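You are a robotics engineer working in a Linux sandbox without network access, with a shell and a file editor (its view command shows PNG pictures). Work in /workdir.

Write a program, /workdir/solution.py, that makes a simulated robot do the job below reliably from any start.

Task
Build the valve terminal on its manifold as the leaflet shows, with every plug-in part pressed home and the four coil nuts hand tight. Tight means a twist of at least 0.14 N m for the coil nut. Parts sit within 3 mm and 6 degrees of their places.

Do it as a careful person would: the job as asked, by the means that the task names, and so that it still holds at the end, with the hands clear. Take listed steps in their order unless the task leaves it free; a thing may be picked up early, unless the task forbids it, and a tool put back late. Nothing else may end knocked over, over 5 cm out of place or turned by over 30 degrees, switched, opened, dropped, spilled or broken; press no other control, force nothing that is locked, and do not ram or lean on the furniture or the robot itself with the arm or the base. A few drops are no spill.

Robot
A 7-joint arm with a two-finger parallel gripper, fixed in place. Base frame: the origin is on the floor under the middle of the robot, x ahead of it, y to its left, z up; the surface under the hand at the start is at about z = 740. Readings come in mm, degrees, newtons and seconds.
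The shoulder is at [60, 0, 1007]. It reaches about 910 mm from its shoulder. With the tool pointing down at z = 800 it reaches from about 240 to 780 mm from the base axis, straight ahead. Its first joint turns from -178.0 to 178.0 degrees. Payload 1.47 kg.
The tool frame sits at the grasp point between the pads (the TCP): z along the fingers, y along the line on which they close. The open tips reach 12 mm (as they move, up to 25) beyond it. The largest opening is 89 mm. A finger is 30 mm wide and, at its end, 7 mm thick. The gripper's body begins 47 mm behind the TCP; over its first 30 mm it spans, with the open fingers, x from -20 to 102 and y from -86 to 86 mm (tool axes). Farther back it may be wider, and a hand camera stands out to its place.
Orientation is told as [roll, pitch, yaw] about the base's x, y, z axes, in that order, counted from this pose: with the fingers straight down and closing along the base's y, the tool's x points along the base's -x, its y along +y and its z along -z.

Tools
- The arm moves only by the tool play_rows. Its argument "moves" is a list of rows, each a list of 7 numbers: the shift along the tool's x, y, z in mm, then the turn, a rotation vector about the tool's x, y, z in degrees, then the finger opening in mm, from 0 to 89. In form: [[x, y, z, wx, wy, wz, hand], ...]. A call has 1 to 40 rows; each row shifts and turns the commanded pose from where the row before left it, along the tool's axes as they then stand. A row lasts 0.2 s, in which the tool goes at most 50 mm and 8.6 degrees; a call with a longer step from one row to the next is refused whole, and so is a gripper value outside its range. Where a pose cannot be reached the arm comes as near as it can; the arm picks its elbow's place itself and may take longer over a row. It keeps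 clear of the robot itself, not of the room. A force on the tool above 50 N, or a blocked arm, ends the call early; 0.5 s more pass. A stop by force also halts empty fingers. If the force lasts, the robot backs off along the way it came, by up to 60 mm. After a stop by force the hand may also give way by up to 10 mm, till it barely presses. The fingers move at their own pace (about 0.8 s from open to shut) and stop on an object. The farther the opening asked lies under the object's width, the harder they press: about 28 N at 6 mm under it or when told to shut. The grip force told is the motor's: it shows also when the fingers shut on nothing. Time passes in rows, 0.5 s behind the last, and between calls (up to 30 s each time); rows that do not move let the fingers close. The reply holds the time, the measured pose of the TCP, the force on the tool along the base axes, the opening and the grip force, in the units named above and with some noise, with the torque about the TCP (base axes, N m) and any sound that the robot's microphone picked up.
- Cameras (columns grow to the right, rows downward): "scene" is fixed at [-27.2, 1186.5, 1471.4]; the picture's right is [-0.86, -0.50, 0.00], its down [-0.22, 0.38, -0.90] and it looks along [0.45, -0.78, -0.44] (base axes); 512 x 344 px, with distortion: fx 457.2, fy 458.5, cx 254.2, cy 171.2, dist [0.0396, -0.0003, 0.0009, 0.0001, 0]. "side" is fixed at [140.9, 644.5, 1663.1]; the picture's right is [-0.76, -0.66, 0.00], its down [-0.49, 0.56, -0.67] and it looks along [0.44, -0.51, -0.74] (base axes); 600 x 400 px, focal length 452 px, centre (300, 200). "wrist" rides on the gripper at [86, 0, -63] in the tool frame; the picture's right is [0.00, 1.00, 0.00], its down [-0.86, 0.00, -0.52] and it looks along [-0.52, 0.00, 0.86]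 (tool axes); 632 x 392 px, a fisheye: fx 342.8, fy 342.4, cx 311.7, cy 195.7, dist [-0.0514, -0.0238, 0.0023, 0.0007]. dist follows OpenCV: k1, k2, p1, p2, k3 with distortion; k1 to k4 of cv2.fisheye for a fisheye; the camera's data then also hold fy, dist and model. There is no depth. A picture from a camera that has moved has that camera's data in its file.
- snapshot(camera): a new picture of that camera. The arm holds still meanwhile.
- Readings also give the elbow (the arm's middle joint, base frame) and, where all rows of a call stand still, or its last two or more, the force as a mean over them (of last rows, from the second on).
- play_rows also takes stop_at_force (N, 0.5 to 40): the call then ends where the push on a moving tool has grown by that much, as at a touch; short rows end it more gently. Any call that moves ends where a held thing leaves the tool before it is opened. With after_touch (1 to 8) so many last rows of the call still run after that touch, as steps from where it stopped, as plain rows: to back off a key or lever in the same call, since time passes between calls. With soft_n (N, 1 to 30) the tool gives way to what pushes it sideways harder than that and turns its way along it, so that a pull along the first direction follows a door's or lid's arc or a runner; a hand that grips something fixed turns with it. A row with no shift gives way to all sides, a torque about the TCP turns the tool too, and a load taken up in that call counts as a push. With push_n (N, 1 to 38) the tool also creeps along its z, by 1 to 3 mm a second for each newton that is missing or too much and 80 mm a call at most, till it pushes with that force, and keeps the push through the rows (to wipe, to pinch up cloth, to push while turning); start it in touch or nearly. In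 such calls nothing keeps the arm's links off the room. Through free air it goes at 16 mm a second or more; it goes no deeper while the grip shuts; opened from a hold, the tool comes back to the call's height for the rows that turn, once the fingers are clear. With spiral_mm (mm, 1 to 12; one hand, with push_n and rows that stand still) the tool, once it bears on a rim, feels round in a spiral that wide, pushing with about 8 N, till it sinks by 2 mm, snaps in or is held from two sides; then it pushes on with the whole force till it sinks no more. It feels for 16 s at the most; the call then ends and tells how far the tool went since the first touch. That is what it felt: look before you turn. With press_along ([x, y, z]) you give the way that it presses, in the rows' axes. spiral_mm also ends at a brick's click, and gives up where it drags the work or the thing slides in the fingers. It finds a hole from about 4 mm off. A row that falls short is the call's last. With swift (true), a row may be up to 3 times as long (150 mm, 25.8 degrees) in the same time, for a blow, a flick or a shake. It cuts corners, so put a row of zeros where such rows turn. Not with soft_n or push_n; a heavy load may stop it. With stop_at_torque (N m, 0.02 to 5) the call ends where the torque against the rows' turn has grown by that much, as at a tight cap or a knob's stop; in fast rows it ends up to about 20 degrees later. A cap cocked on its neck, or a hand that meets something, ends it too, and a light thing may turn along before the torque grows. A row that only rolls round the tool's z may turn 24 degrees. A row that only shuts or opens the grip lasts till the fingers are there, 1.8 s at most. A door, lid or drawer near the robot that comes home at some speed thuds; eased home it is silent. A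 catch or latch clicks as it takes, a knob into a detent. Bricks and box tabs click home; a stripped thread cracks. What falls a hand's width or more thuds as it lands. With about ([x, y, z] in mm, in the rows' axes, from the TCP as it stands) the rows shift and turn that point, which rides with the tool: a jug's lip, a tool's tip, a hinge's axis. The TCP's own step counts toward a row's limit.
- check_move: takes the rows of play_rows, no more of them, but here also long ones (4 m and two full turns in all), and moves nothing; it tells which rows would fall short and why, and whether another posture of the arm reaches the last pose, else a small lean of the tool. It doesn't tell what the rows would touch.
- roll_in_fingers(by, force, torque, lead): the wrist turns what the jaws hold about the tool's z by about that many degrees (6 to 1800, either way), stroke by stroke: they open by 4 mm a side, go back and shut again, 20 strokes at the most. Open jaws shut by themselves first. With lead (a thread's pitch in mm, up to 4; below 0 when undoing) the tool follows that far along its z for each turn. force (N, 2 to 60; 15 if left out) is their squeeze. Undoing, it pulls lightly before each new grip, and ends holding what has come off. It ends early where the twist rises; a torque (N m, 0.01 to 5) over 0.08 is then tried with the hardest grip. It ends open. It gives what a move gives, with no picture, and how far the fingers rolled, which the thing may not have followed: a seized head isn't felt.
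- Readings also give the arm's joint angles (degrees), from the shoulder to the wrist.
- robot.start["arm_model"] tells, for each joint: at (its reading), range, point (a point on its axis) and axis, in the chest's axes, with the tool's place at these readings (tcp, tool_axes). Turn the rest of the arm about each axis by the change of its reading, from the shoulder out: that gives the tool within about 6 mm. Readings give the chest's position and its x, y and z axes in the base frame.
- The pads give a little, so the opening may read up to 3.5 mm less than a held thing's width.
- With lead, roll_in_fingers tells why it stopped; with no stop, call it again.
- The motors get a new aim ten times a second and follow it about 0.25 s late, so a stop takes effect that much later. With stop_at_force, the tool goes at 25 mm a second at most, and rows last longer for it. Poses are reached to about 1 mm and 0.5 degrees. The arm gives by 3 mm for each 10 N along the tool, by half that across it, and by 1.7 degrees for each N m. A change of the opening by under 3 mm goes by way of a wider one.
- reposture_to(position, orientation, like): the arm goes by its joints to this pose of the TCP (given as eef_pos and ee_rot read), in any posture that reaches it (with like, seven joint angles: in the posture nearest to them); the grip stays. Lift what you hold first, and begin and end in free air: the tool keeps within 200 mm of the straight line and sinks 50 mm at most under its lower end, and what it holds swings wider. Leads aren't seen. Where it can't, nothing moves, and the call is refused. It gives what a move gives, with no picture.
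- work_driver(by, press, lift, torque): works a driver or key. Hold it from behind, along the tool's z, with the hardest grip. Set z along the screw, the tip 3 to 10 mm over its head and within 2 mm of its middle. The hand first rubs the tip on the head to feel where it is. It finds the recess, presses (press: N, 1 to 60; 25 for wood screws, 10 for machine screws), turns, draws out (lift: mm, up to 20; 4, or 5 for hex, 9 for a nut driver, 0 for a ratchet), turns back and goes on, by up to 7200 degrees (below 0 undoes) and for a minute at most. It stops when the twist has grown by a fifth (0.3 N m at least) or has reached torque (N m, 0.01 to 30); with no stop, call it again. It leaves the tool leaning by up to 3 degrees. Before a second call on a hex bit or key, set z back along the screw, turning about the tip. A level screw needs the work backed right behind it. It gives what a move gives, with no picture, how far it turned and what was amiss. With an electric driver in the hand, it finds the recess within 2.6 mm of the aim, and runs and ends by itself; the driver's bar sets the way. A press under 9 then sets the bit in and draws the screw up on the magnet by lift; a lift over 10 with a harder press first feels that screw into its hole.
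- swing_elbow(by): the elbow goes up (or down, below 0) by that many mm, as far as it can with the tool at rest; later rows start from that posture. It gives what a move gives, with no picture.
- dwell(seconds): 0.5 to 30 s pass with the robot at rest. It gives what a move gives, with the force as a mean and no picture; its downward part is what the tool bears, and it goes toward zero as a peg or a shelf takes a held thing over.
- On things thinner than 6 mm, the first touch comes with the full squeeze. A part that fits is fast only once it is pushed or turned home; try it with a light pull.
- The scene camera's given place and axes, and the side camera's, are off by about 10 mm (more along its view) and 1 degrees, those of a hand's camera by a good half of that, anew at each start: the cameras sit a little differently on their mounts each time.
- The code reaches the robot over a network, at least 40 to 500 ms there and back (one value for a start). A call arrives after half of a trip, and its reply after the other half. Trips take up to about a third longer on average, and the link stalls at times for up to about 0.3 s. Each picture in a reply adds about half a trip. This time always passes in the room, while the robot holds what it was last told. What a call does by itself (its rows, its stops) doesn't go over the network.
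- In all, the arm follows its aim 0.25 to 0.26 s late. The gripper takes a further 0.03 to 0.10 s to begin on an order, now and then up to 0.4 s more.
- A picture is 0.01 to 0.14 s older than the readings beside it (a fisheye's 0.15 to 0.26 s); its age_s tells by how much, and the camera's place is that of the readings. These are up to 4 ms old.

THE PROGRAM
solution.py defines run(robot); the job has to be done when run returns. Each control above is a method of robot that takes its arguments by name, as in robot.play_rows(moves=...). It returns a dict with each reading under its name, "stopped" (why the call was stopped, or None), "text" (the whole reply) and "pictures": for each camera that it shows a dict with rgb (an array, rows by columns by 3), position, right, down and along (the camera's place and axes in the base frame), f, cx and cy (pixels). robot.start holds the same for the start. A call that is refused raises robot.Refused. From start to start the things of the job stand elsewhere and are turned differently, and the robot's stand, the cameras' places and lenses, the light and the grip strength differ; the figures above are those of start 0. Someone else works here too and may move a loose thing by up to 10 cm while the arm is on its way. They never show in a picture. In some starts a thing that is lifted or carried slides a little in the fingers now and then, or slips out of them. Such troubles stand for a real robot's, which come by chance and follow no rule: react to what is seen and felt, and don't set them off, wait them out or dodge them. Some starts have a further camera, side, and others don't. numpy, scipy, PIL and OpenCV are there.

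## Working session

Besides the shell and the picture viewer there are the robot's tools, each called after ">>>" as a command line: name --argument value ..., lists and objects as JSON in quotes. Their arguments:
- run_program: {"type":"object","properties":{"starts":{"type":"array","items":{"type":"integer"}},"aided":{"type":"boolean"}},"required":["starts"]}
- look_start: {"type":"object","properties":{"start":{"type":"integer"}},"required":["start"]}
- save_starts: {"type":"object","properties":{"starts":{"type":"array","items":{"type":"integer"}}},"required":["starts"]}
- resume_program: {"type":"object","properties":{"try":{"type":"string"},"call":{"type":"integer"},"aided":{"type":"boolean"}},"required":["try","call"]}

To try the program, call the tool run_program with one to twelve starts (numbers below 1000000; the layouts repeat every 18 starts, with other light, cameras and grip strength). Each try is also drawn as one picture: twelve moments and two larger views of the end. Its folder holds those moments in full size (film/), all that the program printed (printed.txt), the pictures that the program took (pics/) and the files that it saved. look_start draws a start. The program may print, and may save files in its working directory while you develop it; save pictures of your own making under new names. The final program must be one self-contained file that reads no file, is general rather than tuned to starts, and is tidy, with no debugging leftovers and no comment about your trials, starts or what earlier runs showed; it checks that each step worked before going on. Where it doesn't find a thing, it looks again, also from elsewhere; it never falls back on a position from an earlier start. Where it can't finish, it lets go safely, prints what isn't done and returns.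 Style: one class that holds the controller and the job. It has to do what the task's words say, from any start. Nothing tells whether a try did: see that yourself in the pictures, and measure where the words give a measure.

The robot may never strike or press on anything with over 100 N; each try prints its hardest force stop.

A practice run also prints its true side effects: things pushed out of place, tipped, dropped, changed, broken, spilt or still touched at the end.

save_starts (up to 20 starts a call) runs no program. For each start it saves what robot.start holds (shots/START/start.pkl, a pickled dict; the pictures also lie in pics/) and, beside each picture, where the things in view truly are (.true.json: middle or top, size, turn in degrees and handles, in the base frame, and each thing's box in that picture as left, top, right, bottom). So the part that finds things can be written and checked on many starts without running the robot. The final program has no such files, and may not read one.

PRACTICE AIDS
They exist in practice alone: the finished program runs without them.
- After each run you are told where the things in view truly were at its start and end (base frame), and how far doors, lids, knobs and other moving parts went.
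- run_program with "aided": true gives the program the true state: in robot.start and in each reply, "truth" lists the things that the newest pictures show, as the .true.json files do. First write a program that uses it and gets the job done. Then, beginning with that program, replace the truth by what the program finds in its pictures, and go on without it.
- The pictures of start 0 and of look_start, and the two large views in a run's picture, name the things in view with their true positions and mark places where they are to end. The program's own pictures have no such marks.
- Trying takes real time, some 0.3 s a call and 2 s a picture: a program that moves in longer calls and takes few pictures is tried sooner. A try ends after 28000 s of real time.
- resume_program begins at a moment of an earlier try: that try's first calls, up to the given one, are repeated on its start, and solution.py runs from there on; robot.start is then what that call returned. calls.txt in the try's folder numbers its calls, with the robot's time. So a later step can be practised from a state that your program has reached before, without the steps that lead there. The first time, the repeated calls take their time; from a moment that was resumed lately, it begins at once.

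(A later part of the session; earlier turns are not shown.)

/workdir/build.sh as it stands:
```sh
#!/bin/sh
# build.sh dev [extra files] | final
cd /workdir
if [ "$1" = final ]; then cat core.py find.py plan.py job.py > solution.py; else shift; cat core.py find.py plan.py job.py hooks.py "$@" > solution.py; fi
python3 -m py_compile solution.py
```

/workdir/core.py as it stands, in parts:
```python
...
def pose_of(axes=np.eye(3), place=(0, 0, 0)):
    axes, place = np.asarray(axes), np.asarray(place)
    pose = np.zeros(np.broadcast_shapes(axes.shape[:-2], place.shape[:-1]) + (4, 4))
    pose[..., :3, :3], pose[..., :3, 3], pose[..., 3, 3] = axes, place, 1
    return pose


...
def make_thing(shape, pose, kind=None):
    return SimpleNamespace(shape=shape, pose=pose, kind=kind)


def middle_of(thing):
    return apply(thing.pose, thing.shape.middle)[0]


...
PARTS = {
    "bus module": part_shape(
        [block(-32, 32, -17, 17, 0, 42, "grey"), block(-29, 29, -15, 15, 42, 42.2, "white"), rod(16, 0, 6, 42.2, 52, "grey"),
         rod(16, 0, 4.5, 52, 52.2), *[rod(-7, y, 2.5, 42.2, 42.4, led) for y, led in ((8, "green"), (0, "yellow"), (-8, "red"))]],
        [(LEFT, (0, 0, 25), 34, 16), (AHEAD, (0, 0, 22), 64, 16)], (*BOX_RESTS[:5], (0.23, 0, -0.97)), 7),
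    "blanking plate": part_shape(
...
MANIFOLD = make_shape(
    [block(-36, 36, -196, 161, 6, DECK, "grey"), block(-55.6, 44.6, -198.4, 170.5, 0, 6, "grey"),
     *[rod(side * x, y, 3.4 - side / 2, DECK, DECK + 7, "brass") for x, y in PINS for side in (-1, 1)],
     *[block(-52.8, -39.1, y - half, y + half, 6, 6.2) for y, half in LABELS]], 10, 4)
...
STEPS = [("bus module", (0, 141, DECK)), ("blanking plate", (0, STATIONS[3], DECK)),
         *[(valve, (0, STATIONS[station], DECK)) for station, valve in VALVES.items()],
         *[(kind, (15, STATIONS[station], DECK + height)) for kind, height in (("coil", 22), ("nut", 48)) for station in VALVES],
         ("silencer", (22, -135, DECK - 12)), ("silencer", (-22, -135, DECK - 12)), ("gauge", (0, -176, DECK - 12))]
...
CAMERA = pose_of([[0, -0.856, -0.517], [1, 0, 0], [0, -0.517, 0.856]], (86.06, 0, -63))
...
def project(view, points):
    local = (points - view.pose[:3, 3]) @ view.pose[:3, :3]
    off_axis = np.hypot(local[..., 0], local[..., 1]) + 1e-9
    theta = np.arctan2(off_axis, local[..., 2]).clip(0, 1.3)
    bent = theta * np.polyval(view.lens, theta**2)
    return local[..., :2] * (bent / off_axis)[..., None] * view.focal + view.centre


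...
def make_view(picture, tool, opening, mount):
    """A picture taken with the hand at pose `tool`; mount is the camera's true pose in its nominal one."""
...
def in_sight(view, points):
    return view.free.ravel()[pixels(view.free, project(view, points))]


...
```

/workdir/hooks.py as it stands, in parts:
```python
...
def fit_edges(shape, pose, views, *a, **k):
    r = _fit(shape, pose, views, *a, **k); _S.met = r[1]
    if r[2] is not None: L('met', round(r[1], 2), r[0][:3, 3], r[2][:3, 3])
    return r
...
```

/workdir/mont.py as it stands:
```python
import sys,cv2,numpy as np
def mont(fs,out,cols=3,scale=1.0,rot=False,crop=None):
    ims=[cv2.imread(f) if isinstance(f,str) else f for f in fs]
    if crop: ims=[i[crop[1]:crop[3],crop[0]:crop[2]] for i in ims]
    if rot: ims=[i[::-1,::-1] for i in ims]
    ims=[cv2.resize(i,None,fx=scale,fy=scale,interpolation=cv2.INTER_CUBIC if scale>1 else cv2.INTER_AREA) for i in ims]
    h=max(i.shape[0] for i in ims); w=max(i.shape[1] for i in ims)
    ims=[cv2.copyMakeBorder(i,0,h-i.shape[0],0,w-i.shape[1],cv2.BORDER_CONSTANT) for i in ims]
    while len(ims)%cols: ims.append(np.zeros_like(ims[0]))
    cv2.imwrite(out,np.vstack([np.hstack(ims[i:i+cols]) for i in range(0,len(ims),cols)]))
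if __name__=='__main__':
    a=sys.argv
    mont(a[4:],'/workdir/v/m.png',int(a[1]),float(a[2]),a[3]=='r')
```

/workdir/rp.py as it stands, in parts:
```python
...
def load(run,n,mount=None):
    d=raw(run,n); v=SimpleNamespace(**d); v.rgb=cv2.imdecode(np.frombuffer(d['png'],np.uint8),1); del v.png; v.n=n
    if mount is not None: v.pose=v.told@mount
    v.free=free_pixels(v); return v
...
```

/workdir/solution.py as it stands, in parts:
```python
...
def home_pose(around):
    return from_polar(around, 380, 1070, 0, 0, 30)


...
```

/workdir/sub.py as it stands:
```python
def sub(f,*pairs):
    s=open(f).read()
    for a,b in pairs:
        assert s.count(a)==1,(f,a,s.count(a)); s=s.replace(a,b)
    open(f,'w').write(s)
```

>>> run_program --starts '[4000,4001,4002,4003,4004,4005,4006,4007,4008,4009,4010,4011]'

```text
start 4000: the program ran to its end; ended at 1430 s after 776 calls; force stops 0; side effects: none; picture: runs/031_start4000/film.png
truly, at the start (base frame, mm): solenoid coil middle [466.0, -289.0, 756.0], turned -9.0 degrees; solenoid coil middle [616.0, -502.0, 757.0], turned 91.0 degrees; solenoid coil middle [685.0, -279.0, 753.0], turned -49.0 degrees; solenoid coil middle [524.0, -495.0, 757.0], turned 80.0 degrees; air valve middle [676.0, -219.0, 768.0], turned 115.0 degrees; coil nut middle [450.0, -747.0, 746.0], turned 48.0 degrees; air valve middle [581.0, 174.0, 772.0], turned -5.0 degrees; coil nut middle [629.0, -380.0, 746.0], turned 1.0 degrees; air valve middle [548.0, 305.0, 768.0], turned -56.0 degrees; coil nut middle [480.0, -343.0, 752.0], turned 112.0 degrees; air valve middle [578.0, 46.0, 772.0], turned 77.0 degrees; coil nut middle [578.0, -636.0, 750.0], turned -63.0 degrees; blanking plate middle [781.0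, 51.0, 750.0], turned 140.0 degrees; bus module middle [652.0, -76.0, 766.0], turned 63.0 degrees; silencer middle [631.0, -450.0, 768.0], turned 140.0 degrees; silencer middle [374.0, -429.0, 764.0], turned 142.0 degrees
truly, at the end (base frame, mm): solenoid coil middle [553.0, -263.0, 809.0], turned -91.0 degrees; solenoid coil middle [553.0, -308.0, 809.0], turned -91.0 degrees; solenoid coil middle [553.0, -170.0, 809.0], turned -91.0 degrees; solenoid coil middle [553.0, -125.0, 809.0], turned -92.0 degrees; air valve middle [534.0, -124.0, 802.0], turned -91.0 degrees; coil nut middle [549.0, -308.0, 828.0], turned -156.0 degrees; air valve middle [534.0, -170.0, 802.0], turned -91.0 degrees; coil nut middle [549.0, -124.0, 828.0], turned 102.0 degrees; air valve middle [534.0, -262.0, 802.0], turned -91.0 degrees; coil nut middle [549.0, -170.0, 828.0], turned -138.0 degrees; air valve middle [534.0, -308.0, 802.0], turned -91.0 degrees; coil nut middle [549.0, -262.0, 828.0], turned 93.0 degrees; blanking plate middle [534.0, -216.0, 784.0], turned -90.0 degrees; bus module middle [534.0, -75.0, 800.0], turned -90.0 degrees; silencer middle [512.0, -351.0, 786.0], turned -133.0 degrees; silencer middle [556.0, -351.0, 786.0], turned -10.0 degrees
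coil: the fingers did not close on it
nut: it found no way there; nothing moved

start 4001: the program ran to its end; ended at 1456 s after 769 calls; force stops 0; side effects: none; picture: runs/031_start4001/film.png
truly, at the start (base frame, mm): solenoid coil middle [612.0, 164.0, 753.0], turned 87.0 degrees; solenoid coil middle [348.0, -234.0, 753.0], turned 130.0 degrees; solenoid coil middle [508.0, -332.0, 757.0], turned -1.0 degrees; solenoid coil middle [818.0, -187.0, 753.0], turned 160.0 degrees; air valve middle [681.0, 136.0, 768.0], turned 47.0 degrees; coil nut middle [408.0, -303.0, 746.0], turned 108.0 degrees; air valve middle [536.0, 369.0, 772.0], turned 10.0 degrees; coil nut middle [626.0, 39.0, 746.0], turned 154.0 degrees; air valve middle [783.0, 375.0, 768.0], turned -117.0 degrees; coil nut middle [555.0, -421.0, 746.0], turned -41.0 degrees; air valve middle [370.0, 294.0, 768.0], turned -20.0 degrees; coil nut middle [511.0, -126.0, 750.0], turned 36.0 degrees; blanking plate middle [645.0, 446.0, 754.0], turned -76.0 degrees; bus module middle [425.0, 390.0, 766.0], turned 144.0 degrees; silencer middle [707.0, -39.0, 764.0], turned -84.0 degrees; silencer middle [681.0, 13.0, 764.0], turned -137.0 degrees
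truly, at the end (base frame, mm): solenoid coil middle [553.0, 38.0, 809.0], turned -91.0 degrees; solenoid coil middle [554.0, 176.0, 809.0], turned -90.0 degrees; solenoid coil middle [554.0, 130.0, 809.0], turned -90.0 degrees; solenoid coil middle [553.0, -9.0, 809.0], turned -92.0 degrees; air valve middle [534.0, 176.0, 802.0], turned -91.0 degrees; coil nut middle [549.0, 38.0, 828.0], turned -29.0 degrees; air valve middle [534.0, 130.0, 802.0], turned -90.0 degrees; coil nut middle [549.0, 176.0, 828.0], turned 117.0 degrees; air valve middle [534.0, 38.0, 802.0], turned -90.0 degrees; coil nut middle [549.0, 130.0, 828.0], turned -154.0 degrees; air valve middle [534.0, -8.0, 802.0], turned -91.0 degrees; coil nut middle [549.0, -8.0, 828.0], turned 163.0 degrees; blanking plate middle [534.0, 84.0, 784.0], turned -90.0 degrees; bus module middle [534.0, 225.0, 800.0], turned -90.0 degrees; silencer middle [512.0, -51.0, 786.0], turned 100.0 degrees; silencer middle [556.0, -51.0, 786.0], turned 43.0 degrees

start 4002: the program ran to its end; ended at 1487 s after 799 calls; force stops 0; side effects: none; picture: runs/031_start4002/film.png
truly, at the start (base frame, mm): solenoid coil middle [625.0, -134.0, 753.0], turned -176.0 degrees; solenoid coil middle [410.0, -178.0, 753.0], turned 42.0 degrees; solenoid coil middle [617.0, -300.0, 757.0], turned 73.0 degrees; solenoid coil middle [783.0, -279.0, 753.0], turned 154.0 degrees; air valve middle [412.0, 144.0, 768.0], turned 153.0 degrees; coil nut middle [319.0, -324.0, 746.0], turned 32.0 degrees; air valve middle [653.0, 44.0, 768.0], turned -138.0 degrees; coil nut middle [694.0, -124.0, 746.0], turned -3.0 degrees; air valve middle [773.0, 407.0, 768.0], turned -98.0 degrees; coil nut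 middle [373.0, -373.0, 746.0], turned 2.0 degrees; air valve middle [652.0, 134.0, 768.0], turned 25.0 degrees; coil nut middle [508.0, -217.0, 750.0], turned -31.0 degrees; blanking plate middle [385.0, -19.0, 750.0], turned 63.0 degrees; bus module middle [780.0, 331.0, 766.0], turned -135.0 degrees; silencer middle [667.0, -215.0, 768.0], turned 180.0 degrees; silencer middle [391.0, -112.0, 764.0], turned -12.0 degrees
truly, at the end (base frame, mm): solenoid coil middle [553.0, -13.0, 809.0], turned -91.0 degrees; solenoid coil middle [554.0, 125.0, 809.0], turned -91.0 degrees; solenoid coil middle [553.0, 80.0, 809.0], turned -90.0 degrees; solenoid coil middle [553.0, -58.0, 809.0], turned -92.0 degrees; air valve middle [534.0, 126.0, 802.0], turned -91.0 degrees; coil nut middle [549.0, 80.0, 828.0], turned 73.0 degrees; air valve middle [534.0, 80.0, 802.0], turned -91.0 degrees; coil nut middle [549.0, 126.0, 828.0], turned -86.0 degrees; air valve middle [534.0, -12.0, 802.0], turned -91.0 degrees; coil nut middle [549.0, -12.0, 828.0], turned 42.0 degrees; air valve middle [534.0, -58.0, 802.0], turned -91.0 degrees; coil nut middle [549.0, -58.0, 828.0], turned -170.0 degrees; blanking plate middle [534.0, 34.0, 784.0], turned -90.0 degrees; bus module middle [534.0, 175.0, 800.0], turned -90.0 degrees; silencer middle [512.0, -101.0, 786.0], turned -31.0 degrees; silencer middle [556.0, -101.0, 786.0], turned -67.0 degrees
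bus module: it is not where it was
coil: it slipped out of the fingers

start 4003: the program ran to its end; ended at 1411 s after 826 calls; force stops 0; side effects: none; picture: runs/031_start4003/film.png
truly, at the start (base frame, mm): solenoid coil middle [729.0, -196.0, 753.0], turned -166.0 degrees; solenoid coil middle [413.0, -314.0, 753.0], turned -150.0 degrees; solenoid coil middle [498.0, -226.0, 757.0], turned -130.0 degrees; solenoid coil middle [663.0, -126.0, 753.0], turned 45.0 degrees; air valve middle [631.0, 139.0, 768.0], turned -43.0 degrees; coil nut middle [677.0, 10.0, 746.0], turned 59.0 degrees; air valve middle [663.0, 466.0, 772.0], turned 120.0 degrees; coil nut middle [568.0, -237.0, 750.0], turned 121.0 degrees; air valve middle [611.0, 586.0, 768.0], turned 57.0 degrees; coil nut middle [326.0, -230.0, 746.0], turned -3.0 degrees; air valve middle [633.0, 220.0, 768.0], turned -13.0 degrees; coil nut middle [492.0, -365.0, 750.0], turned 170.0 degrees; blanking plate middle [332.0, 188.0, 750.0], turned 88.0 degrees; bus module middle [532.0, 548.0, 766.0], turned -13.0 degrees; silencer middle [821.0, -250.0, 764.0], turned 6.0 degrees; silencer middle [568.0, -167.0, 768.0], turned 179.0 degrees
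truly, at the end (base frame, mm): solenoid coil middle [553.0, -8.0, 809.0], turned -89.0 degrees; solenoid coil middle [554.0, 129.0, 809.0], turned -91.0 degrees; solenoid coil middle [553.0, 176.0, 809.0], turned -91.0 degrees; solenoid coil middle [553.0, 37.0, 809.0], turned -91.0 degrees; air valve middle [534.0, 176.0, 802.0], turned -90.0 degrees; coil nut middle [549.0, 176.0, 828.0], turned 176.0 degrees; air valve middle [534.0, 130.0, 802.0], turned -91.0 degrees; coil nut middle [549.0, 130.0, 828.0], turned -166.0 degrees; air valve middle [534.0, 38.0, 802.0], turned -91.0 degrees; coil nut middle [549.0, 38.0, 828.0], turned 41.0 degrees; air valve middle [534.0, -8.0, 802.0], turned -89.0 degrees; coil nut middle [549.0, -8.0, 828.0], turned -78.0 degrees; blanking plate middle [534.0, 84.0, 784.0], turned -90.0 degrees; bus module middle [534.0, 225.0, 800.0], turned -90.0 degrees; silencer middle [512.0, -51.0, 786.0], turned 58.0 degrees; silencer middle [556.0, -51.0, 786.0], turned -57.0 degrees
coil: the fingers did not close on it
nut: the fingers did not close on it

start 4004: the program ran to its end; ended at 1907 s after 1003 calls; force stops 0; side effects: none; picture: runs/031_start4004/film.png
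truly, at the start (base frame, mm): solenoid coil middle [439.0, 18.0, 753.0], turned 110.0 degrees; solenoid coil middle [551.0, -447.0, 753.0], turned -161.0 degrees; solenoid coil middle [473.0, -132.0, 756.0], turned 179.0 degrees; solenoid coil middle [671.0, -48.0, 753.0], turned -32.0 degrees; air valve middle [578.0, 384.0, 772.0], turned 58.0 degrees; coil nut middle [385.0, -37.0, 746.0], turned -64.0 degrees; air valve middle [609.0, 597.0, 768.0], turned -55.0 degrees; coil nut middle [389.0, -365.0, 746.0], turned -141.0 degrees; air valve middle [709.0, 73.0, 768.0], turned -69.0 degrees; coil nut middle [693.0, -412.0, 746.0], turned -81.0 degrees; air valve middle [591.0, 469.0, 772.0], turned 33.0 degrees; coil nut middle [621.0, -98.0, 746.0], turned -87.0 degrees; blanking plate middle [619.0, 261.0, 750.0], turned -69.0 degrees; bus module middle [382.0, 384.0, 766.0], turned -93.0 degrees; silencer middle [836.0, -166.0, 764.0], turned -86.0 degrees; silencer middle [672.0, 7.0, 764.0], turned 28.0 degrees
truly, at the end (base frame, mm): solenoid coil middle [554.0, 37.0, 809.0], turned -91.0 degrees; solenoid coil middle [553.0, 176.0, 809.0], turned -90.0 degrees; solenoid coil middle [553.0, -9.0, 809.0], turned -91.0 degrees; solenoid coil middle [554.0, 129.0, 809.0], turned -92.0 degrees; air valve middle [534.0, 176.0, 802.0], turned -89.0 degrees; coil nut middle [549.0, 37.0, 828.0], turned -42.0 degrees; air valve middle [534.0, 130.0, 802.0], turned -91.0 degrees; coil nut middle [549.0, 129.0, 828.0], turned 116.0 degrees; air valve middle [534.0, 38.0, 802.0], turned -91.0 degrees; coil nut middle [549.0, -8.0, 828.0], turned 140.0 degrees; air valve middle [534.0, -8.0, 802.0], turned -91.0 degrees; coil nut middle [549.0, 176.0,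 828.0], turned -148.0 degrees; blanking plate middle [534.0, 84.0, 784.0], turned -90.0 degrees; bus module middle [534.0, 225.0, 800.0], turned -90.0 degrees; silencer middle [512.0, -51.0, 786.0], turned -49.0 degrees; silencer middle [556.0, -51.0, 786.0], turned 121.0 degrees
red valve: it slipped out of the fingers
red valve: it slipped out of the fingers
gauge: it slipped out of the fingers

start 4005: the program ran to its end; ended at 1508 s after 829 calls; force stops 0; side effects: none; picture: runs/031_start4005/film.png
truly, at the start (base frame, mm): solenoid coil middle [645.0, -18.0, 753.0], turned -167.0 degrees; solenoid coil middle [788.0, -405.0, 753.0], turned -96.0 degrees; solenoid coil middle [585.0, -490.0, 753.0], turned -157.0 degrees; solenoid coil middle [393.0, -198.0, 753.0], turned -17.0 degrees; air valve middle [406.0, 395.0, 768.0], turned -78.0 degrees; coil nut middle [761.0, -267.0, 746.0], turned -131.0 degrees; air valve middle [816.0, 339.0, 768.0], turned -176.0 degrees; coil nut middle [701.0, -117.0, 746.0], turned -70.0 degrees; air valve middle [774.0, 475.0, 768.0], turned 159.0 degrees; coil nut middle [444.0, -285.0, 746.0], turned -178.0 degrees; air valve middle [420.0, 242.0, 768.0], turned 137.0 degrees; coil nut middle [586.0, -361.0, 750.0], turned -11.0 degrees; blanking plate middle [621.0, 194.0, 750.0], turned 161.0 degrees; bus module middle [459.0, 566.0, 766.0], turned -172.0 degrees; silencer middle [653.0, 33.0, 764.0], turned 100.0 degrees; silencer middle [425.0, -5.0, 764.0], turned 19.0 degrees
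truly, at the end (base frame, mm): solenoid coil middle [553.0, 130.0, 809.0], turned -91.0 degrees; solenoid coil middle [554.0, -8.0, 809.0], turned -92.0 degrees; solenoid coil middle [553.0, 37.0, 809.0], turned -91.0 degrees; solenoid coil middle [553.0, 176.0, 809.0], turned -90.0 degrees; air valve middle [534.0, 176.0, 802.0], turned -90.0 degrees; coil nut middle [549.0, -8.0, 828.0], turned -148.0 degrees; air valve middle [534.0, 130.0, 802.0], turned -91.0 degrees; coil nut middle [549.0, 176.0, 828.0], turned 23.0 degrees; air valve middle [534.0, 38.0, 802.0], turned -91.0 degrees; coil nut middle [549.0, 130.0, 828.0], turned 168.0 degrees; air valve middle [534.0, -8.0, 802.0], turned -91.0 degrees; coil nut middle [549.0, 38.0, 828.0], turned 15.0 degrees; blanking plate middle [534.0, 84.0, 784.0], turned -90.0 degrees; bus module middle [534.0, 225.0, 800.0], turned -90.0 degrees; silencer middle [556.0, -51.0, 786.0], turned 113.0 degrees; silencer middle [512.0, -51.0, 786.0], turned 69.0 degrees

start 4006: the program ran to its end; ended at 1556 s after 789 calls; force stops 0; side effects: none; picture: runs/031_start4006/film.png
truly, at the start (base frame, mm): solenoid coil middle [580.0, -365.0, 753.0], turned 164.0 degrees; solenoid coil middle [638.0, -364.0, 753.0], turned -176.0 degrees; solenoid coil middle [414.0, -168.0, 753.0], turned -36.0 degrees; solenoid coil middle [528.0, -256.0, 757.0], turned -113.0 degrees; air valve middle [686.0, 226.0, 768.0], turned 6.0 degrees; coil nut middle [704.0, 84.0, 746.0], turned 151.0 degrees; air valve middle [647.0, 353.0, 768.0], turned 67.0 degrees; coil nut middle [492.0, -398.0, 746.0], turned -158.0 degrees; air valve middle [512.0, 579.0, 772.0], turned 13.0 degrees; coil nut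 middle [370.0, 74.0, 746.0], turned 156.0 degrees; air valve middle [710.0, 439.0, 768.0], turned -86.0 degrees; coil nut middle [643.0, 144.0, 746.0], turned -48.0 degrees; blanking plate middle [606.0, 286.0, 753.0], turned 91.0 degrees; bus module middle [370.0, 307.0, 766.0], turned 120.0 degrees; silencer middle [302.0, 69.0, 764.0], turned 53.0 degrees; silencer middle [678.0, 41.0, 764.0], turned 140.0 degrees
truly, at the end (base frame, mm): solenoid coil middle [554.0, 229.0, 809.0], turned -93.0 degrees; solenoid coil middle [553.0, 92.0, 809.0], turned -92.0 degrees; solenoid coil middle [554.0, 275.0, 809.0], turned -90.0 degrees; solenoid coil middle [553.0, 138.0, 809.0], turned -90.0 degrees; air valve middle [534.0, 276.0, 802.0], turned -90.0 degrees; coil nut middle [549.0, 230.0, 828.0], turned -93.0 degrees; air valve middle [534.0, 230.0, 802.0], turned -91.0 degrees; coil nut middle [549.0, 138.0, 828.0], turned 91.0 degrees; air valve middle [534.0, 138.0, 802.0], turned -89.0 degrees; coil nut middle [549.0, 92.0, 828.0], turned -107.0 degrees; air valve middle [534.0, 92.0, 802.0], turned -91.0 degrees; coil nut middle [549.0, 276.0, 828.0], turned -95.0 degrees; blanking plate middle [534.0, 184.0, 784.0], turned -90.0 degrees; bus module middle [534.0, 325.0, 800.0], turned -90.0 degrees; silencer middle [512.0, 49.0, 786.0], turned -69.0 degrees; silencer middle [556.0, 49.0, 786.0], turned -63.0 degrees
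yellow valve: the fingers did not close on it

start 4007: the program ran to its end; ended at 1283 s after 780 calls; force stops 0; side effects: none; picture: runs/031_start4007/film.png
truly, at the start (base frame, mm): solenoid coil middle [378.0, -405.0, 753.0], turned -57.0 degrees; solenoid coil middle [763.0, -424.0, 753.0], turned 5.0 degrees; solenoid coil middle [375.0, -606.0, 753.0], turned -155.0 degrees; solenoid coil middle [541.0, -552.0, 757.0], turned -88.0 degrees; air valve middle [374.0, 83.0, 768.0], turned -130.0 degrees; coil nut middle [633.0, -148.0, 746.0], turned 97.0 degrees; air valve middle [527.0, 239.0, 772.0], turned -174.0 degrees; coil nut middle [686.0, -147.0, 746.0], turned 65.0 degrees; air valve middle [508.0, 120.0, 772.0], turned -61.0 degrees; coil nut middle [433.0, -307.0, 746.0], turned -90.0 degrees; air valve middle [610.0, 268.0, 772.0], turned -116.0 degrees; coil nut middle [429.0, -626.0, 746.0], turned -33.0 degrees; blanking plate middle [725.0, 186.0, 750.0], turned 170.0 degrees; bus module middle [379.0, 174.0, 766.0], turned 0.0 degrees; silencer middle [668.0, -263.0, 764.0], turned 128.0 degrees; silencer middle [488.0, -250.0, 770.0], turned 24.0 degrees
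truly, at the end (base frame, mm): solenoid coil middle [553.0, -24.0, 809.0], turned -91.0 degrees; solenoid coil middle [554.0, -209.0, 809.0], turned -92.0 degrees; solenoid coil middle [554.0, -71.0, 809.0], turned -92.0 degrees; solenoid coil middle [553.0, -163.0, 809.0], turned -91.0 degrees; air valve middle [534.0, -24.0, 802.0], turned -91.0 degrees; coil nut middle [549.0, -163.0, 828.0], turned -25.0 degrees; air valve middle [534.0, -70.0, 802.0], turned -91.0 degrees; coil nut middle [549.0, -24.0, 828.0], turned 156.0 degrees; air valve middle [534.0, -162.0, 802.0], turned -91.0 degrees; coil nut middle [549.0, -70.0, 828.0], turned 125.0 degrees; air valve middle [534.0, -208.0, 802.0], turned -91.0 degrees; coil nut middle [549.0, -209.0, 828.0], turned -43.0 degrees; blanking plate middle [534.0, -116.0, 784.0], turned -90.0 degrees; bus module middle [534.0, 25.0, 800.0], turned -90.0 degrees; silencer middle [556.0, -251.0, 786.0], turned -160.0 degrees; silencer middle [512.0, -251.0, 786.0], turned 174.0 degrees

start 4008: the program ran to its end; ended at 1429 s after 794 calls; force stops 0; side effects: none; picture: runs/031_start4008/film.png
truly, at the start (base frame, mm): solenoid coil middle [603.0, -110.0, 753.0], turned -81.0 degrees; solenoid coil middle [378.0, -373.0, 753.0], turned -23.0 degrees; solenoid coil middle [633.0, -171.0, 753.0], turned -112.0 degrees; solenoid coil middle [511.0, -275.0, 757.0], turned -174.0 degrees; air valve middle [583.0, 294.0, 772.0], turned -119.0 degrees; coil nut middle [632.0, -37.0, 746.0], turned 132.0 degrees; air valve middle [647.0, 486.0, 768.0], turned -134.0 degrees; coil nut middle [388.0, -440.0, 746.0], turned 112.0 degrees; air valve middle [678.0, 34.0, 768.0], turned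 126.0 degrees; coil nut middle [760.0, -308.0, 746.0], turned -79.0 degrees; air valve middle [459.0, -11.0, 771.0], turned -43.0 degrees; coil nut middle [731.0, -451.0, 746.0], turned -22.0 degrees; blanking plate middle [401.0, 150.0, 750.0], turned 111.0 degrees; bus module middle [695.0, 120.0, 766.0], turned 97.0 degrees; silencer middle [717.0, -114.0, 764.0], turned 47.0 degrees; silencer middle [539.0, -521.0, 748.0], turned 177.0 degrees
truly, at the end (base frame, mm): solenoid coil middle [553.0, -108.0, 809.0], turned -92.0 degrees; solenoid coil middle [553.0, 30.0, 809.0], turned -92.0 degrees; solenoid coil middle [553.0, 76.0, 809.0], turned -91.0 degrees; solenoid coil middle [553.0, -62.0, 809.0], turned -89.0 degrees; air valve middle [534.0, 76.0, 802.0], turned -90.0 degrees; coil nut middle [549.0, 76.0, 828.0], turned 63.0 degrees; air valve middle [534.0, 30.0, 802.0], turned -91.0 degrees; coil nut middle [549.0, 30.0, 828.0], turned 177.0 degrees; air valve middle [534.0, -62.0, 802.0], turned -90.0 degrees; coil nut middle [549.0, -62.0, 828.0], turned -135.0 degrees; air valve middle [534.0, -108.0, 802.0], turned -91.0 degrees; coil nut middle [549.0, -108.0, 828.0], turned 133.0 degrees; blanking plate middle [534.0, -16.0, 784.0], turned -90.0 degrees; bus module middle [534.0, 125.0, 800.0], turned -90.0 degrees; silencer middle [556.0, -151.0, 786.0], turned 67.0 degrees; silencer middle [512.0, -151.0, 786.0], turned -85.0 degrees

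start 4009: the program ran to its end; ended at 1711 s after 924 calls; force stops 0; side effects: none; picture: runs/031_start4009/film.png
truly, at the start (base frame, mm): solenoid coil middle [502.0, -297.0, 757.0], turned -38.0 degrees; solenoid coil middle [521.0, -433.0, 753.0], turned 141.0 degrees; solenoid coil middle [635.0, 46.0, 753.0], turned -165.0 degrees; solenoid coil middle [516.0, -360.0, 757.0], turned -153.0 degrees; air valve middle [661.0, 338.0, 772.0], turned 45.0 degrees; coil nut middle [417.0, 5.0, 746.0], turned -140.0 degrees; air valve middle [674.0, 251.0, 768.0], turned -141.0 degrees; coil nut middle [605.0, -40.0, 746.0], turned 62.0 degrees; air valve middle [457.0, 176.0, 771.0], turned 65.0 degrees; coil nut middle [751.0, -209.0, 746.0], turned 160.0 degrees; air valve middle [381.0, 240.0, 768.0], turned -118.0 degrees; coil nut middle [630.0, -217.0, 750.0], turned -8.0 degrees; blanking plate middle [543.0, 616.0, 750.0], turned -169.0 degrees; bus module middle [664.0, 167.0, 766.0], turned 89.0 degrees; silencer middle [517.0, -151.0, 768.0], turned -28.0 degrees; silencer middle [695.0, -16.0, 764.0], turned 16.0 degrees
truly, at the end (base frame, mm): solenoid coil middle [554.0, 176.0, 809.0], turned -91.0 degrees; solenoid coil middle [553.0, -9.0, 809.0], turned -91.0 degrees; solenoid coil middle [554.0, 38.0, 809.0], turned -91.0 degrees; solenoid coil middle [553.0, 130.0, 809.0], turned -91.0 degrees; air valve middle [534.0, 176.0, 802.0], turned -91.0 degrees; coil nut middle [549.0, 130.0, 828.0], turned 55.0 degrees; air valve middle [534.0, 130.0, 802.0], turned -91.0 degrees; coil nut middle [549.0, 176.0, 828.0], turned 51.0 degrees; air valve middle [534.0, 38.0, 802.0], turned -91.0 degrees; coil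 nut middle [549.0, -8.0, 828.0], turned 144.0 degrees; air valve middle [534.0, -8.0, 802.0], turned -91.0 degrees; coil nut middle [549.0, 38.0, 828.0], turned 38.0 degrees; blanking plate middle [534.0, 84.0, 784.0], turned -90.0 degrees; bus module middle [534.0, 225.0, 800.0], turned -90.0 degrees; silencer middle [556.0, -51.0, 786.0], turned 160.0 degrees; silencer middle [512.0, -51.0, 786.0], turned -33.0 degrees
bus module: it slipped out of the fingers
red valve: it slipped out of the fingers
red valve: it slipped out of the fingers
coil: it slipped out of the fingers
nut: it slipped out of the fingers

start 4010: the program ran to its end; ended at 1527 s after 832 calls; force stops 0; side effects: none; picture: runs/031_start4010/film.png
truly, at the start (base frame, mm): solenoid coil middle [772.0, -279.0, 753.0], turned 121.0 degrees; solenoid coil middle [722.0, 7.0, 753.0], turned 16.0 degrees; solenoid coil middle [606.0, -237.0, 757.0], turned -35.0 degrees; solenoid coil middle [556.0, -353.0, 757.0], turned -78.0 degrees; air valve middle [665.0, 151.0, 768.0], turned 103.0 degrees; coil nut middle [674.0, -49.0, 746.0], turned -174.0 degrees; air valve middle [388.0, 385.0, 768.0], turned 26.0 degrees; coil nut middle [389.0, -311.0, 746.0], turned -5.0 degrees; air valve middle [735.0, 200.0, 768.0], turned 164.0 degrees; coil nut middle [649.0, -336.0, 750.0], turned 159.0 degrees; air valve middle [454.0, 462.0, 768.0], turned -65.0 degrees; coil nut middle [843.0, -220.0, 746.0], turned -130.0 degrees; blanking plate middle [703.0, 467.0, 754.0], turned -37.0 degrees; bus module middle [559.0, 329.0, 770.0], turned -173.0 degrees; silencer middle [513.0, -416.0, 764.0], turned 128.0 degrees; silencer middle [663.0, 33.0, 764.0], turned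 -46.0 degrees
truly, at the end (base frame, mm): solenoid coil middle [603.0, -9.0, 809.0], turned -91.0 degrees; solenoid coil middle [603.0, 37.0, 809.0], turned -92.0 degrees; solenoid coil middle [603.0, 129.0, 809.0], turned -91.0 degrees; solenoid coil middle [603.0, 176.0, 809.0], turned -91.0 degrees; air valve middle [584.0, 176.0, 802.0], turned -91.0 degrees; coil nut middle [599.0, 130.0, 828.0], turned -116.0 degrees; air valve middle [584.0, 130.0, 802.0], turned -91.0 degrees; coil nut middle [599.0, 37.0, 828.0], turned -135.0 degrees; air valve middle [584.0, 38.0, 802.0], turned -91.0 degrees; coil nut middle [599.0, 176.0, 828.0], turned -112.0 degrees; air valve middle [584.0, -8.0, 802.0], turned -91.0 degrees; coil nut middle [599.0, -8.0, 828.0], turned -157.0 degrees; blanking plate middle [584.0, 84.0, 784.0], turned -90.0 degrees; bus module middle [584.0, 225.0, 800.0], turned -90.0 degrees; silencer middle [606.0, -51.0, 786.0], turned 120.0 degrees; silencer middle [562.0, -51.0, 786.0], turned -13.0 degrees
coil: the fingers did not close on it

start 4011: the program ran to its end; ended at 1247 s after 699 calls; force stops 0; side effects: none; picture: runs/031_start4011/film.png
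truly, at the start (base frame, mm): solenoid coil middle [437.0, -238.0, 753.0], turned -145.0 degrees; solenoid coil middle [645.0, -417.0, 753.0], turned 66.0 degrees; solenoid coil middle [571.0, -427.0, 753.0], turned -25.0 degrees; solenoid coil middle [720.0, -287.0, 753.0], turned 75.0 degrees; air valve middle [380.0, 148.0, 768.0], turned -91.0 degrees; coil nut middle [571.0, -234.0, 750.0], turned 50.0 degrees; air valve middle [521.0, 354.0, 772.0], turned -7.0 degrees; coil nut middle [747.0, -240.0, 746.0], turned -15.0 degrees; air valve middle [373.0, 386.0, 768.0], turned -87.0 degrees; coil nut middle [370.0, -438.0, 746.0], turned 51.0 degrees; air valve middle [626.0, 160.0, 768.0], turned 143.0 degrees; coil nut middle [677.0, 69.0, 746.0], turned 49.0 degrees; blanking plate middle [609.0, 562.0, 750.0], turned -57.0 degrees; bus module middle [781.0, 376.0, 766.0], turned 3.0 degrees; silencer middle [309.0, -67.0, 764.0], turned 124.0 degrees; silencer middle [625.0, 97.0, 764.0], turned 120.0 degrees
truly, at the end (base frame, mm): solenoid coil middle [553.0, 176.0, 809.0], turned -91.0 degrees; solenoid coil middle [553.0, -8.0, 809.0], turned -93.0 degrees; solenoid coil middle [554.0, 130.0, 809.0], turned -91.0 degrees; solenoid coil middle [553.0, 38.0, 809.0], turned -90.0 degrees; air valve middle [534.0, 176.0, 802.0], turned -91.0 degrees; coil nut middle [549.0, 176.0, 828.0], turned 128.0 degrees; air valve middle [534.0, 130.0, 802.0], turned -91.0 degrees; coil nut middle [549.0, -8.0, 828.0], turned -36.0 degrees; air valve middle [534.0, 38.0, 802.0], turned -91.0 degrees; coil nut middle [549.0, 130.0, 828.0], turned 133.0 degrees; air valve middle [534.0, -8.0, 802.0], turned -91.0 degrees; coil nut middle [549.0, 38.0, 828.0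], turned 88.0 degrees; blanking plate middle [534.0, 84.0, 784.0], turned -90.0 degrees; bus module middle [534.0, 225.0, 800.0], turned -90.0 degrees; silencer middle [512.0, -51.0, 786.0], turned 41.0 degrees; silencer middle [556.0, -51.0, 786.0], turned -117.0 degrees
```

```bash
cd /workdir && cp solution.py final_031.py
cmp solution.py runs/031_start4000/solution.py && echo same; ls runs/031_start4004/pics | tail -6; head -c 600 runs/031_start4004/calls.txt; echo; tail -5 runs/031_start4004/calls.txt | cut -c1-200; cat t41.py
```

```text
same
977_wrist.json
977_wrist.png
980_wrist.json
980_wrist.png
992_wrist.json
992_wrist.png
1 8.0 s reposture_to
2 9.3 s dwell
3 9.6 s snapshot
4 11.2 s check_move
5 14.7 s play_rows
6 15.0 s snapshot
7 15.6 s check_move
8 19.4 s play_rows
9 19.7 s snapshot
10 20.3 s check_move
11 24.9 s play_rows
12 25.3 s snapshot
13 25.8 s check_move
14 28.6 s play_rows
15 29.0 s snapshot
16 29.5 s check_move
17 34.1 s play_rows
18 34.5 s snapshot
19 35.0 s check_move
20 38.8 s play_rows
21 39.2 s snapshot
22 39.8 s check_move
23 45.6 s play_rows
24 46.0 s snapshot
25 46.5 s check_move
26 49.2 s play_rows
27 49.5 s snapshot
28 50.1 s check_move
29 52.9 s play_rows
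30 53.2 s snapshot
31 53.8 s chec
999 1901.3 s snapshot
1000 1902.1 s check_move
1001 1904.5 s play_rows
1002 1904.9 s snapshot
1003 1906.7 s play_rows
from rp import *
import re,sys,collections
S=collections.defaultdict(list); tiles=[]
for f in sorted(glob.glob(f'runs/{sys.argv[1]}_start*/log.txt')):
    run=f.split('/')[1]; last=None
    for l in open(f):
        m=re.search(r'> inspect (.*?) \[',l)
        if m: kind=m.group(1)
        m=re.search(r'picture (\d+)',l)
        if m: pic=int(m.group(1))
        m=re.search(r'< inspect (\S+)',l)
        if m:
            S[kind.split()[-1]].append(float(m.group(1)))
            if abs(float(m.group(1)))>1.6: print(run,pic,kind,l[l.index('<'):].strip()[:130])
            if kind=='gauge': last=pic
    v=load(run,last); t=T(PARTS['gauge'],v.subject[1],'gauge'); im=crop(v,t,300,2.2); cv2.putText(im,run[4:],(4,16),0,.55,(0,255,0),1); tiles.append(im)
for k,a in S.items(): a=np.array(a); a=a[abs(a)<5]; print(k,len(a),a.mean().round(1),a.std().round(1),a.min(),a.max())
while len(tiles)%4: tiles.append(0*tiles[0])
cv2.imwrite('v/m.png',np.vstack([np.hstack(tiles[i:i+4]) for i in range(0,len(tiles),4)]))
```

View /workdir/runs/031_start4004/film.png

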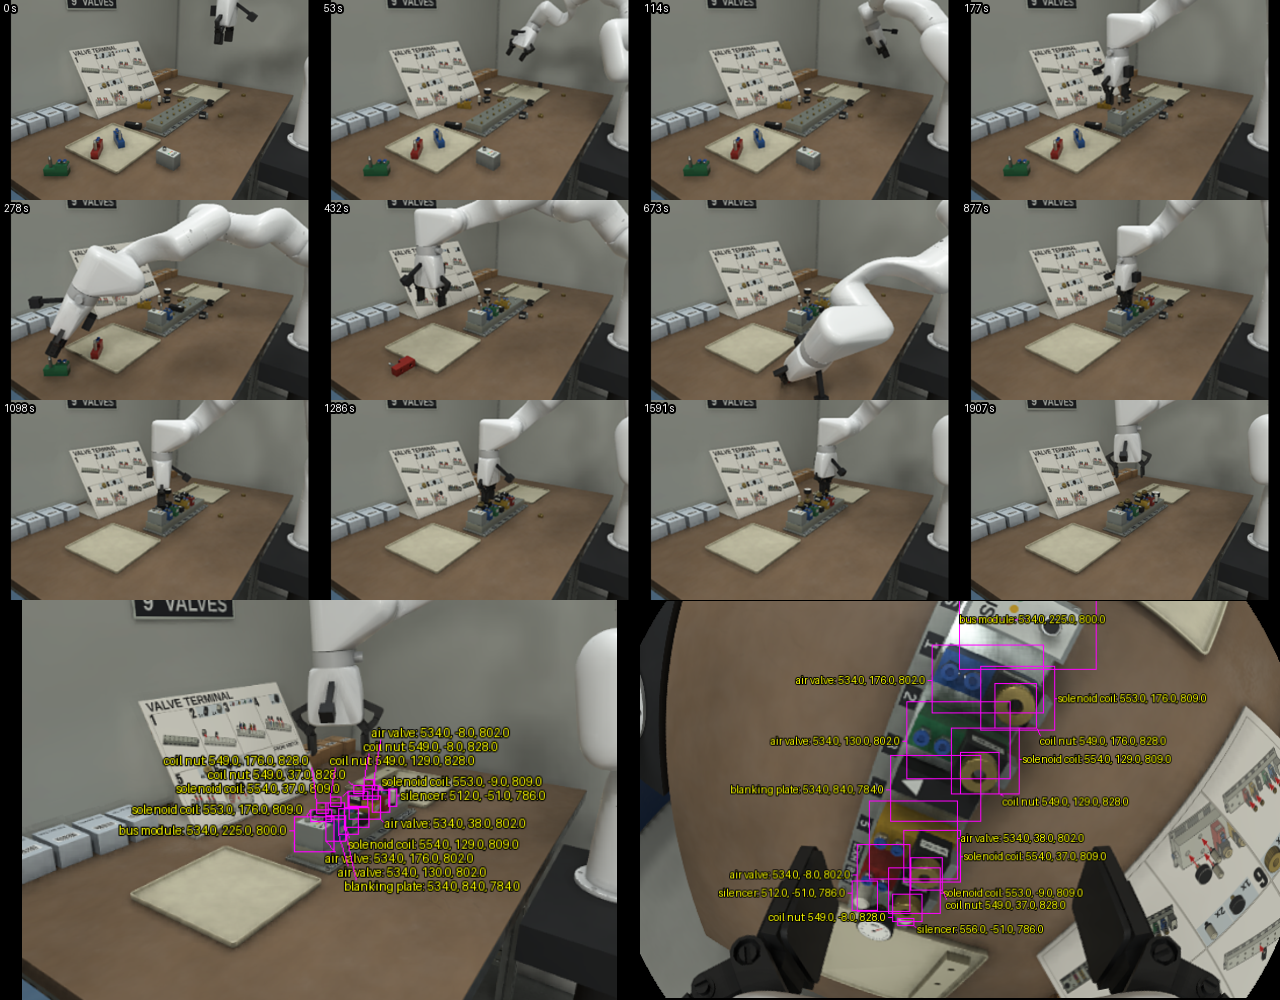

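```bash
cd /workdir && export OMP_NUM_THREADS=1 && cat runs/031_start4004/pics/992_wrist.json | head -c 700; echo; grep -n "def make_view" -A16 core.py; grep -n '"gauge"' core.py | tail -1
```

```text
{"position": [479.3, -176.4, 864.7], "right": [-0.9646, 0.2634, 0.0031], "down": [0.0979, 0.3476, 0.9325], "along": [0.2445, 0.8999, -0.3612], "f": 342.8, "cx": 311.7, "cy": 195.7, "fy": 342.4, "dist": [-0.0514, -0.0238, 0.0023, 0.0007], "model": "fisheye", "age_s": 0.224}
346:def make_view(picture, tool, opening, mount):
347-    """A picture taken with the hand at pose `tool`; mount is the camera's true pose in its nominal one."""
348-    view = SimpleNamespace(rgb=np.asarray(picture["rgb"], np.uint8), told=tool @ CAMERA,
349-                           focal=np.array([picture["f"], picture["fy"]]), centre=np.array([picture["cx"], picture["cy"]]),
350-                           lens=np.r_[picture["dist"][3::-1], 1], tool=tool, opening=opening)
351-    view.pose = view.told @ mount
352-    view.free = free_pixels(view)
353-    return view
354-
355-
356-def free_pixels(view):
357-    """The pixels that show the scene rather than the fingers or the lens's rim."""
358-    height, width = view.rgb.shape[:2]
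359-    free = np.zeros((height, width), np.uint8)
360-    cv2.circle(free, tuple(view.centre.astype(int).tolist()), 318, 1, -1)
361-    free[:3] = free[-3:] = free[:, :3] = free[:, -3:] = 0
362-    for outline, z0, z1, _ in finger_blocks(view.opening):
265:         ("silencer", (22, -135, DECK - 12)), ("silencer", (-22, -135, DECK - 12)), ("gauge", (0, -176, DECK - 12))]
```

```bash
cd /workdir && export OMP_NUM_THREADS=1 && cat > t54.py <<'E'
from od import *
import json
M={4000:(534,-216),4001:(534,84),4002:(534,34),4003:(534,84),4004:(534,84),4005:(534,84),4006:(534,184),4007:(534,-116),4008:(534,-16),4009:(534,84),4010:(584,84),4011:(534,84)}
def view(f):
    d=json.load(open(f)); d['rgb']=cv2.imread(f[:-4]+'png')[...,::-1].copy()
    cam=pose_of(np.c_[d['right'],d['down'],d['along']],d['position']); return make_view(d,cam@inv(CAMERA),89,np.eye(4))
tiles=[]
for s,(x,y) in M.items():
    fs=sorted(glob.glob(f'runs/031_start{s}/pics/*_wrist.json'),key=lambda f:int(f.split('/')[-1].split('_')[0]))
    man=pose_of(place=(x,y,740)); vs=[view(f) for f in fs[2:26]]
    _,_,mount=fit_edges(MANIFOLD,man,vs,[0.01]*6,(25,20,16,12,9,6,4),mount=np.eye(4)); man2,met,mount=fit_edges(MANIFOLD,man,vs,(5,5,5,.01,.01,1),(3,3,2,2),mount=mount)
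    g=make_thing(PARTS['gauge'],man2@pose_of(place=STEPS[-1][1]),'gauge'); c=middle_of(g)
    last=[view(f) for f in fs[-4:]]
    for v in last: v.pose=v.told@mount
    v=min([v for v in last if in_sight(v,c[None])[0]],key=lambda v:norm(v.pose[:3,3]-c))
    p,m,_=fit_edges(g.shape,g.pose,[v],(0.1,0.1,3,0.1,0.1,0.1),(4,3,3)); print(s,'cal',round(met,2),'gauge dz',round(p[2,3]-g.pose[2,3],1),'met',round(m,2))
    u=project(v,c[None])[0].astype(int); im=cv2.copyMakeBorder(v.rgb,90,90,90,90,cv2.BORDER_CONSTANT)[u[1]:u[1]+180,u[0]:u[0]+180]
    im=cv2.resize(im,(270,270),interpolation=cv2.INTER_CUBIC); cv2.putText(im,str(s),(4,16),0,.55,(0,255,0),1); tiles.append(im[...,::-1])
cv2.imwrite('v/m.png',np.vstack([np.hstack(tiles[i:i+4]) for i in range(0,12,4)]))
E
python3 t54.py
```

```text
4000 cal 0.86 gauge dz 0.0 met 0.76
4001 cal 0.87 gauge dz 0.9 met 0.81
4002 cal 0.85 gauge dz -0.2 met 0.75
4003 cal 0.85 gauge dz 0.6 met 0.74
4004 cal 0.83 gauge dz -0.2 met 0.7
4005 cal 0.88 gauge dz 0.5 met 0.76
4006 cal 0.83 gauge dz 1.1 met 0.75
4007 cal 0.85 gauge dz 0.4 met 0.74
4008 cal 0.84 gauge dz 0.9 met 0.78
4009 cal 0.86 gauge dz 0.9 met 0.78
4010 cal 0.86 gauge dz 0.3 met 0.84
4011 cal 0.87 gauge dz 0.0 met 0.74
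```

View /workdir/v/m.png

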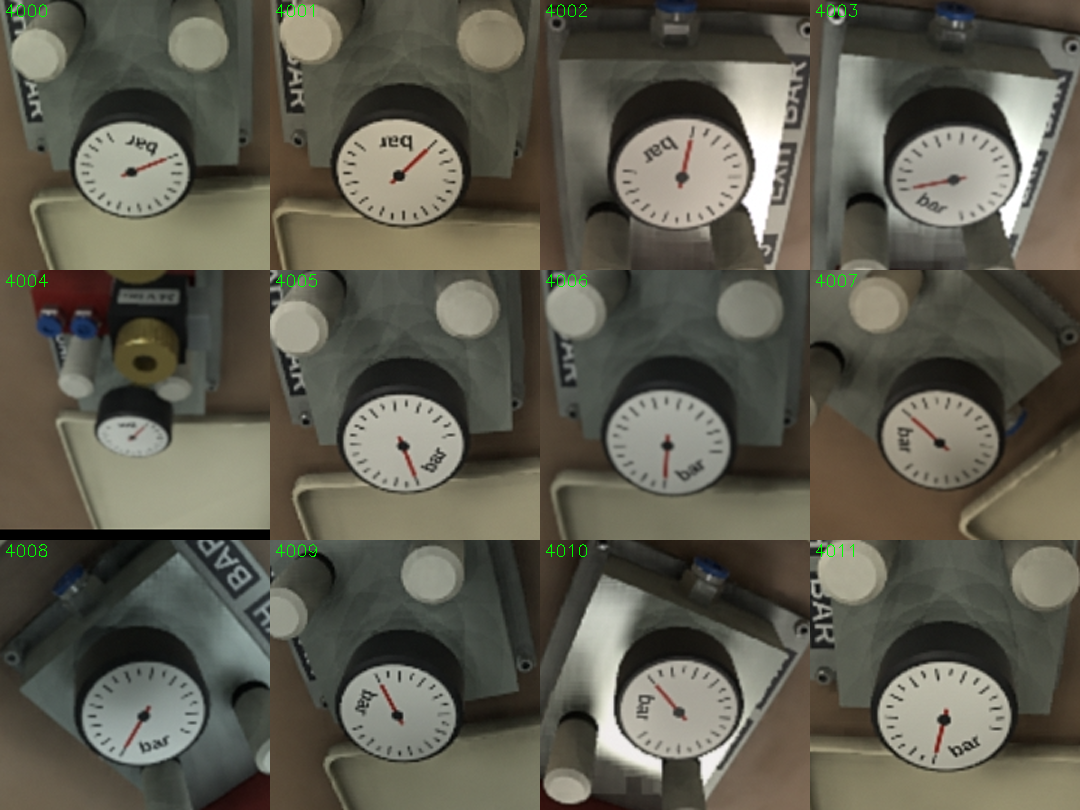

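```bash
cd /workdir; for s in $(seq 4000 4011); do echo -n "$s: "; grep -n reposture runs/031_start$s/calls.txt | awk -F: '{printf "%s | ", $2 $3}' | cut -c1-200; echo; done; n=$(grep -n reposture runs/031_start4000/calls.txt | sed -n 2p | cut -d: -f1); sed -n "$((n-3)),$((n+8))p" runs/031_start4000/calls.txt; grep -n "def unwind" -A8 job.py; grep -n "def go_home" -A6 job.py
```

```text
4000: 1 2.8 s reposture_to | 515 947.0 s reposture_to | 617 1146.6 s reposture_to | 

4001: 1 2.8 s reposture_to | 

4002: 1 3.7 s reposture_to | 415 716.0 s reposture_to | 

4003: 1 7.4 s reposture_to | 

4004: 1 8.0 s reposture_to | 420 733.2 s reposture_to | 

4005: 1 3.0 s reposture_to | 

4006: 1 2.7 s reposture_to | 

4007: 1 7.7 s reposture_to | 

4008: 1 3.4 s reposture_to | 

4009: 1 2.8 s reposture_to | 486 849.3 s reposture_to | 

4010: 1 7.8 s reposture_to | 670 1237.2 s reposture_to | 

4011: 1 7.2 s reposture_to | 

512 937.0 s play_rows
513 938.3 s play_rows
514 943.4 s play_rows
515 947.0 s reposture_to
516 948.1 s dwell
517 948.8 s check_move
518 957.9 s play_rows
519 964.9 s play_rows
520 965.0 s snapshot
521 966.3 s play_rows
522 967.3 s play_rows
523 971.0 s play_rows
117:    def unwind(self, terrain, limit):
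118-        """Brings the elbow back if it has swung aside by more than the limit; tells whether it did."""
119-        if abs(self.reply["joint angles"][2]) < limit:
120-            return False
121-        self.follow(self.routes_to(home_pose(bearing(self.tool[:3, 3])), terrain)[0])
122-        self.go_home(bearing(self.tool[:3, 3]))
123-        return abs(self.reply["joint angles"][2]) < limit
124-
125-    def follow(self, poses):
130:    def go_home(self, around):
131-        """Brings the arm into its plain posture, high over the bench."""
132-        self.robot.reposture_to(position=home_pose(around)[:3, 3].tolist(), orientation=[0, 0, around + 30], like=[around, -20, 0, 118, 0, 80, 150])
133-        self.read(self.robot.dwell(seconds=0.5))
134-        self.aim = self.tool
135-
136-    def travel(self, goal, terrain):
```

```bash
cd /workdir && python3 - <<'E'
from sub import sub
sub('job.py',('''        """Brings the arm into its plain posture, high over the bench."""
        self.robot.reposture_to(position=home_pose(around)[:3, 3].tolist(), orientation=[0, 0, around + 30], like=[around, -20, 0, 118, 0, 80, 150])
''','''        """Brings the arm into its plain posture, high over the bench; if it finds no way there, it stays as it is."""
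        place, joints = home_pose(around)[:3, 3].tolist(), [around, -20, 0, 118, 0, 80, 150]
        with contextlib.suppress(self.robot.Refused):
            self.robot.reposture_to(position=place, orientation=[0, 0, around + 30], like=joints)
'''))
E
./build.sh final && diff final_031.py solution.py; cp solution.py final_032.py
```

```text
1165,1166c1165,1168
<         """Brings the arm into its plain posture, high over the bench."""
<         self.robot.reposture_to(position=home_pose(around)[:3, 3].tolist(), orientation=[0, 0, around + 30], like=[around, -20, 0, 118, 0, 80, 150])
---
>         """Brings the arm into its plain posture, high over the bench; if it finds no way there, it stays as it is."""
>         place, joints = home_pose(around)[:3, 3].tolist(), [around, -20, 0, 118, 0, 80, 150]
>         with contextlib.suppress(self.robot.Refused):
>             self.robot.reposture_to(position=place, orientation=[0, 0, around + 30], like=joints)
```

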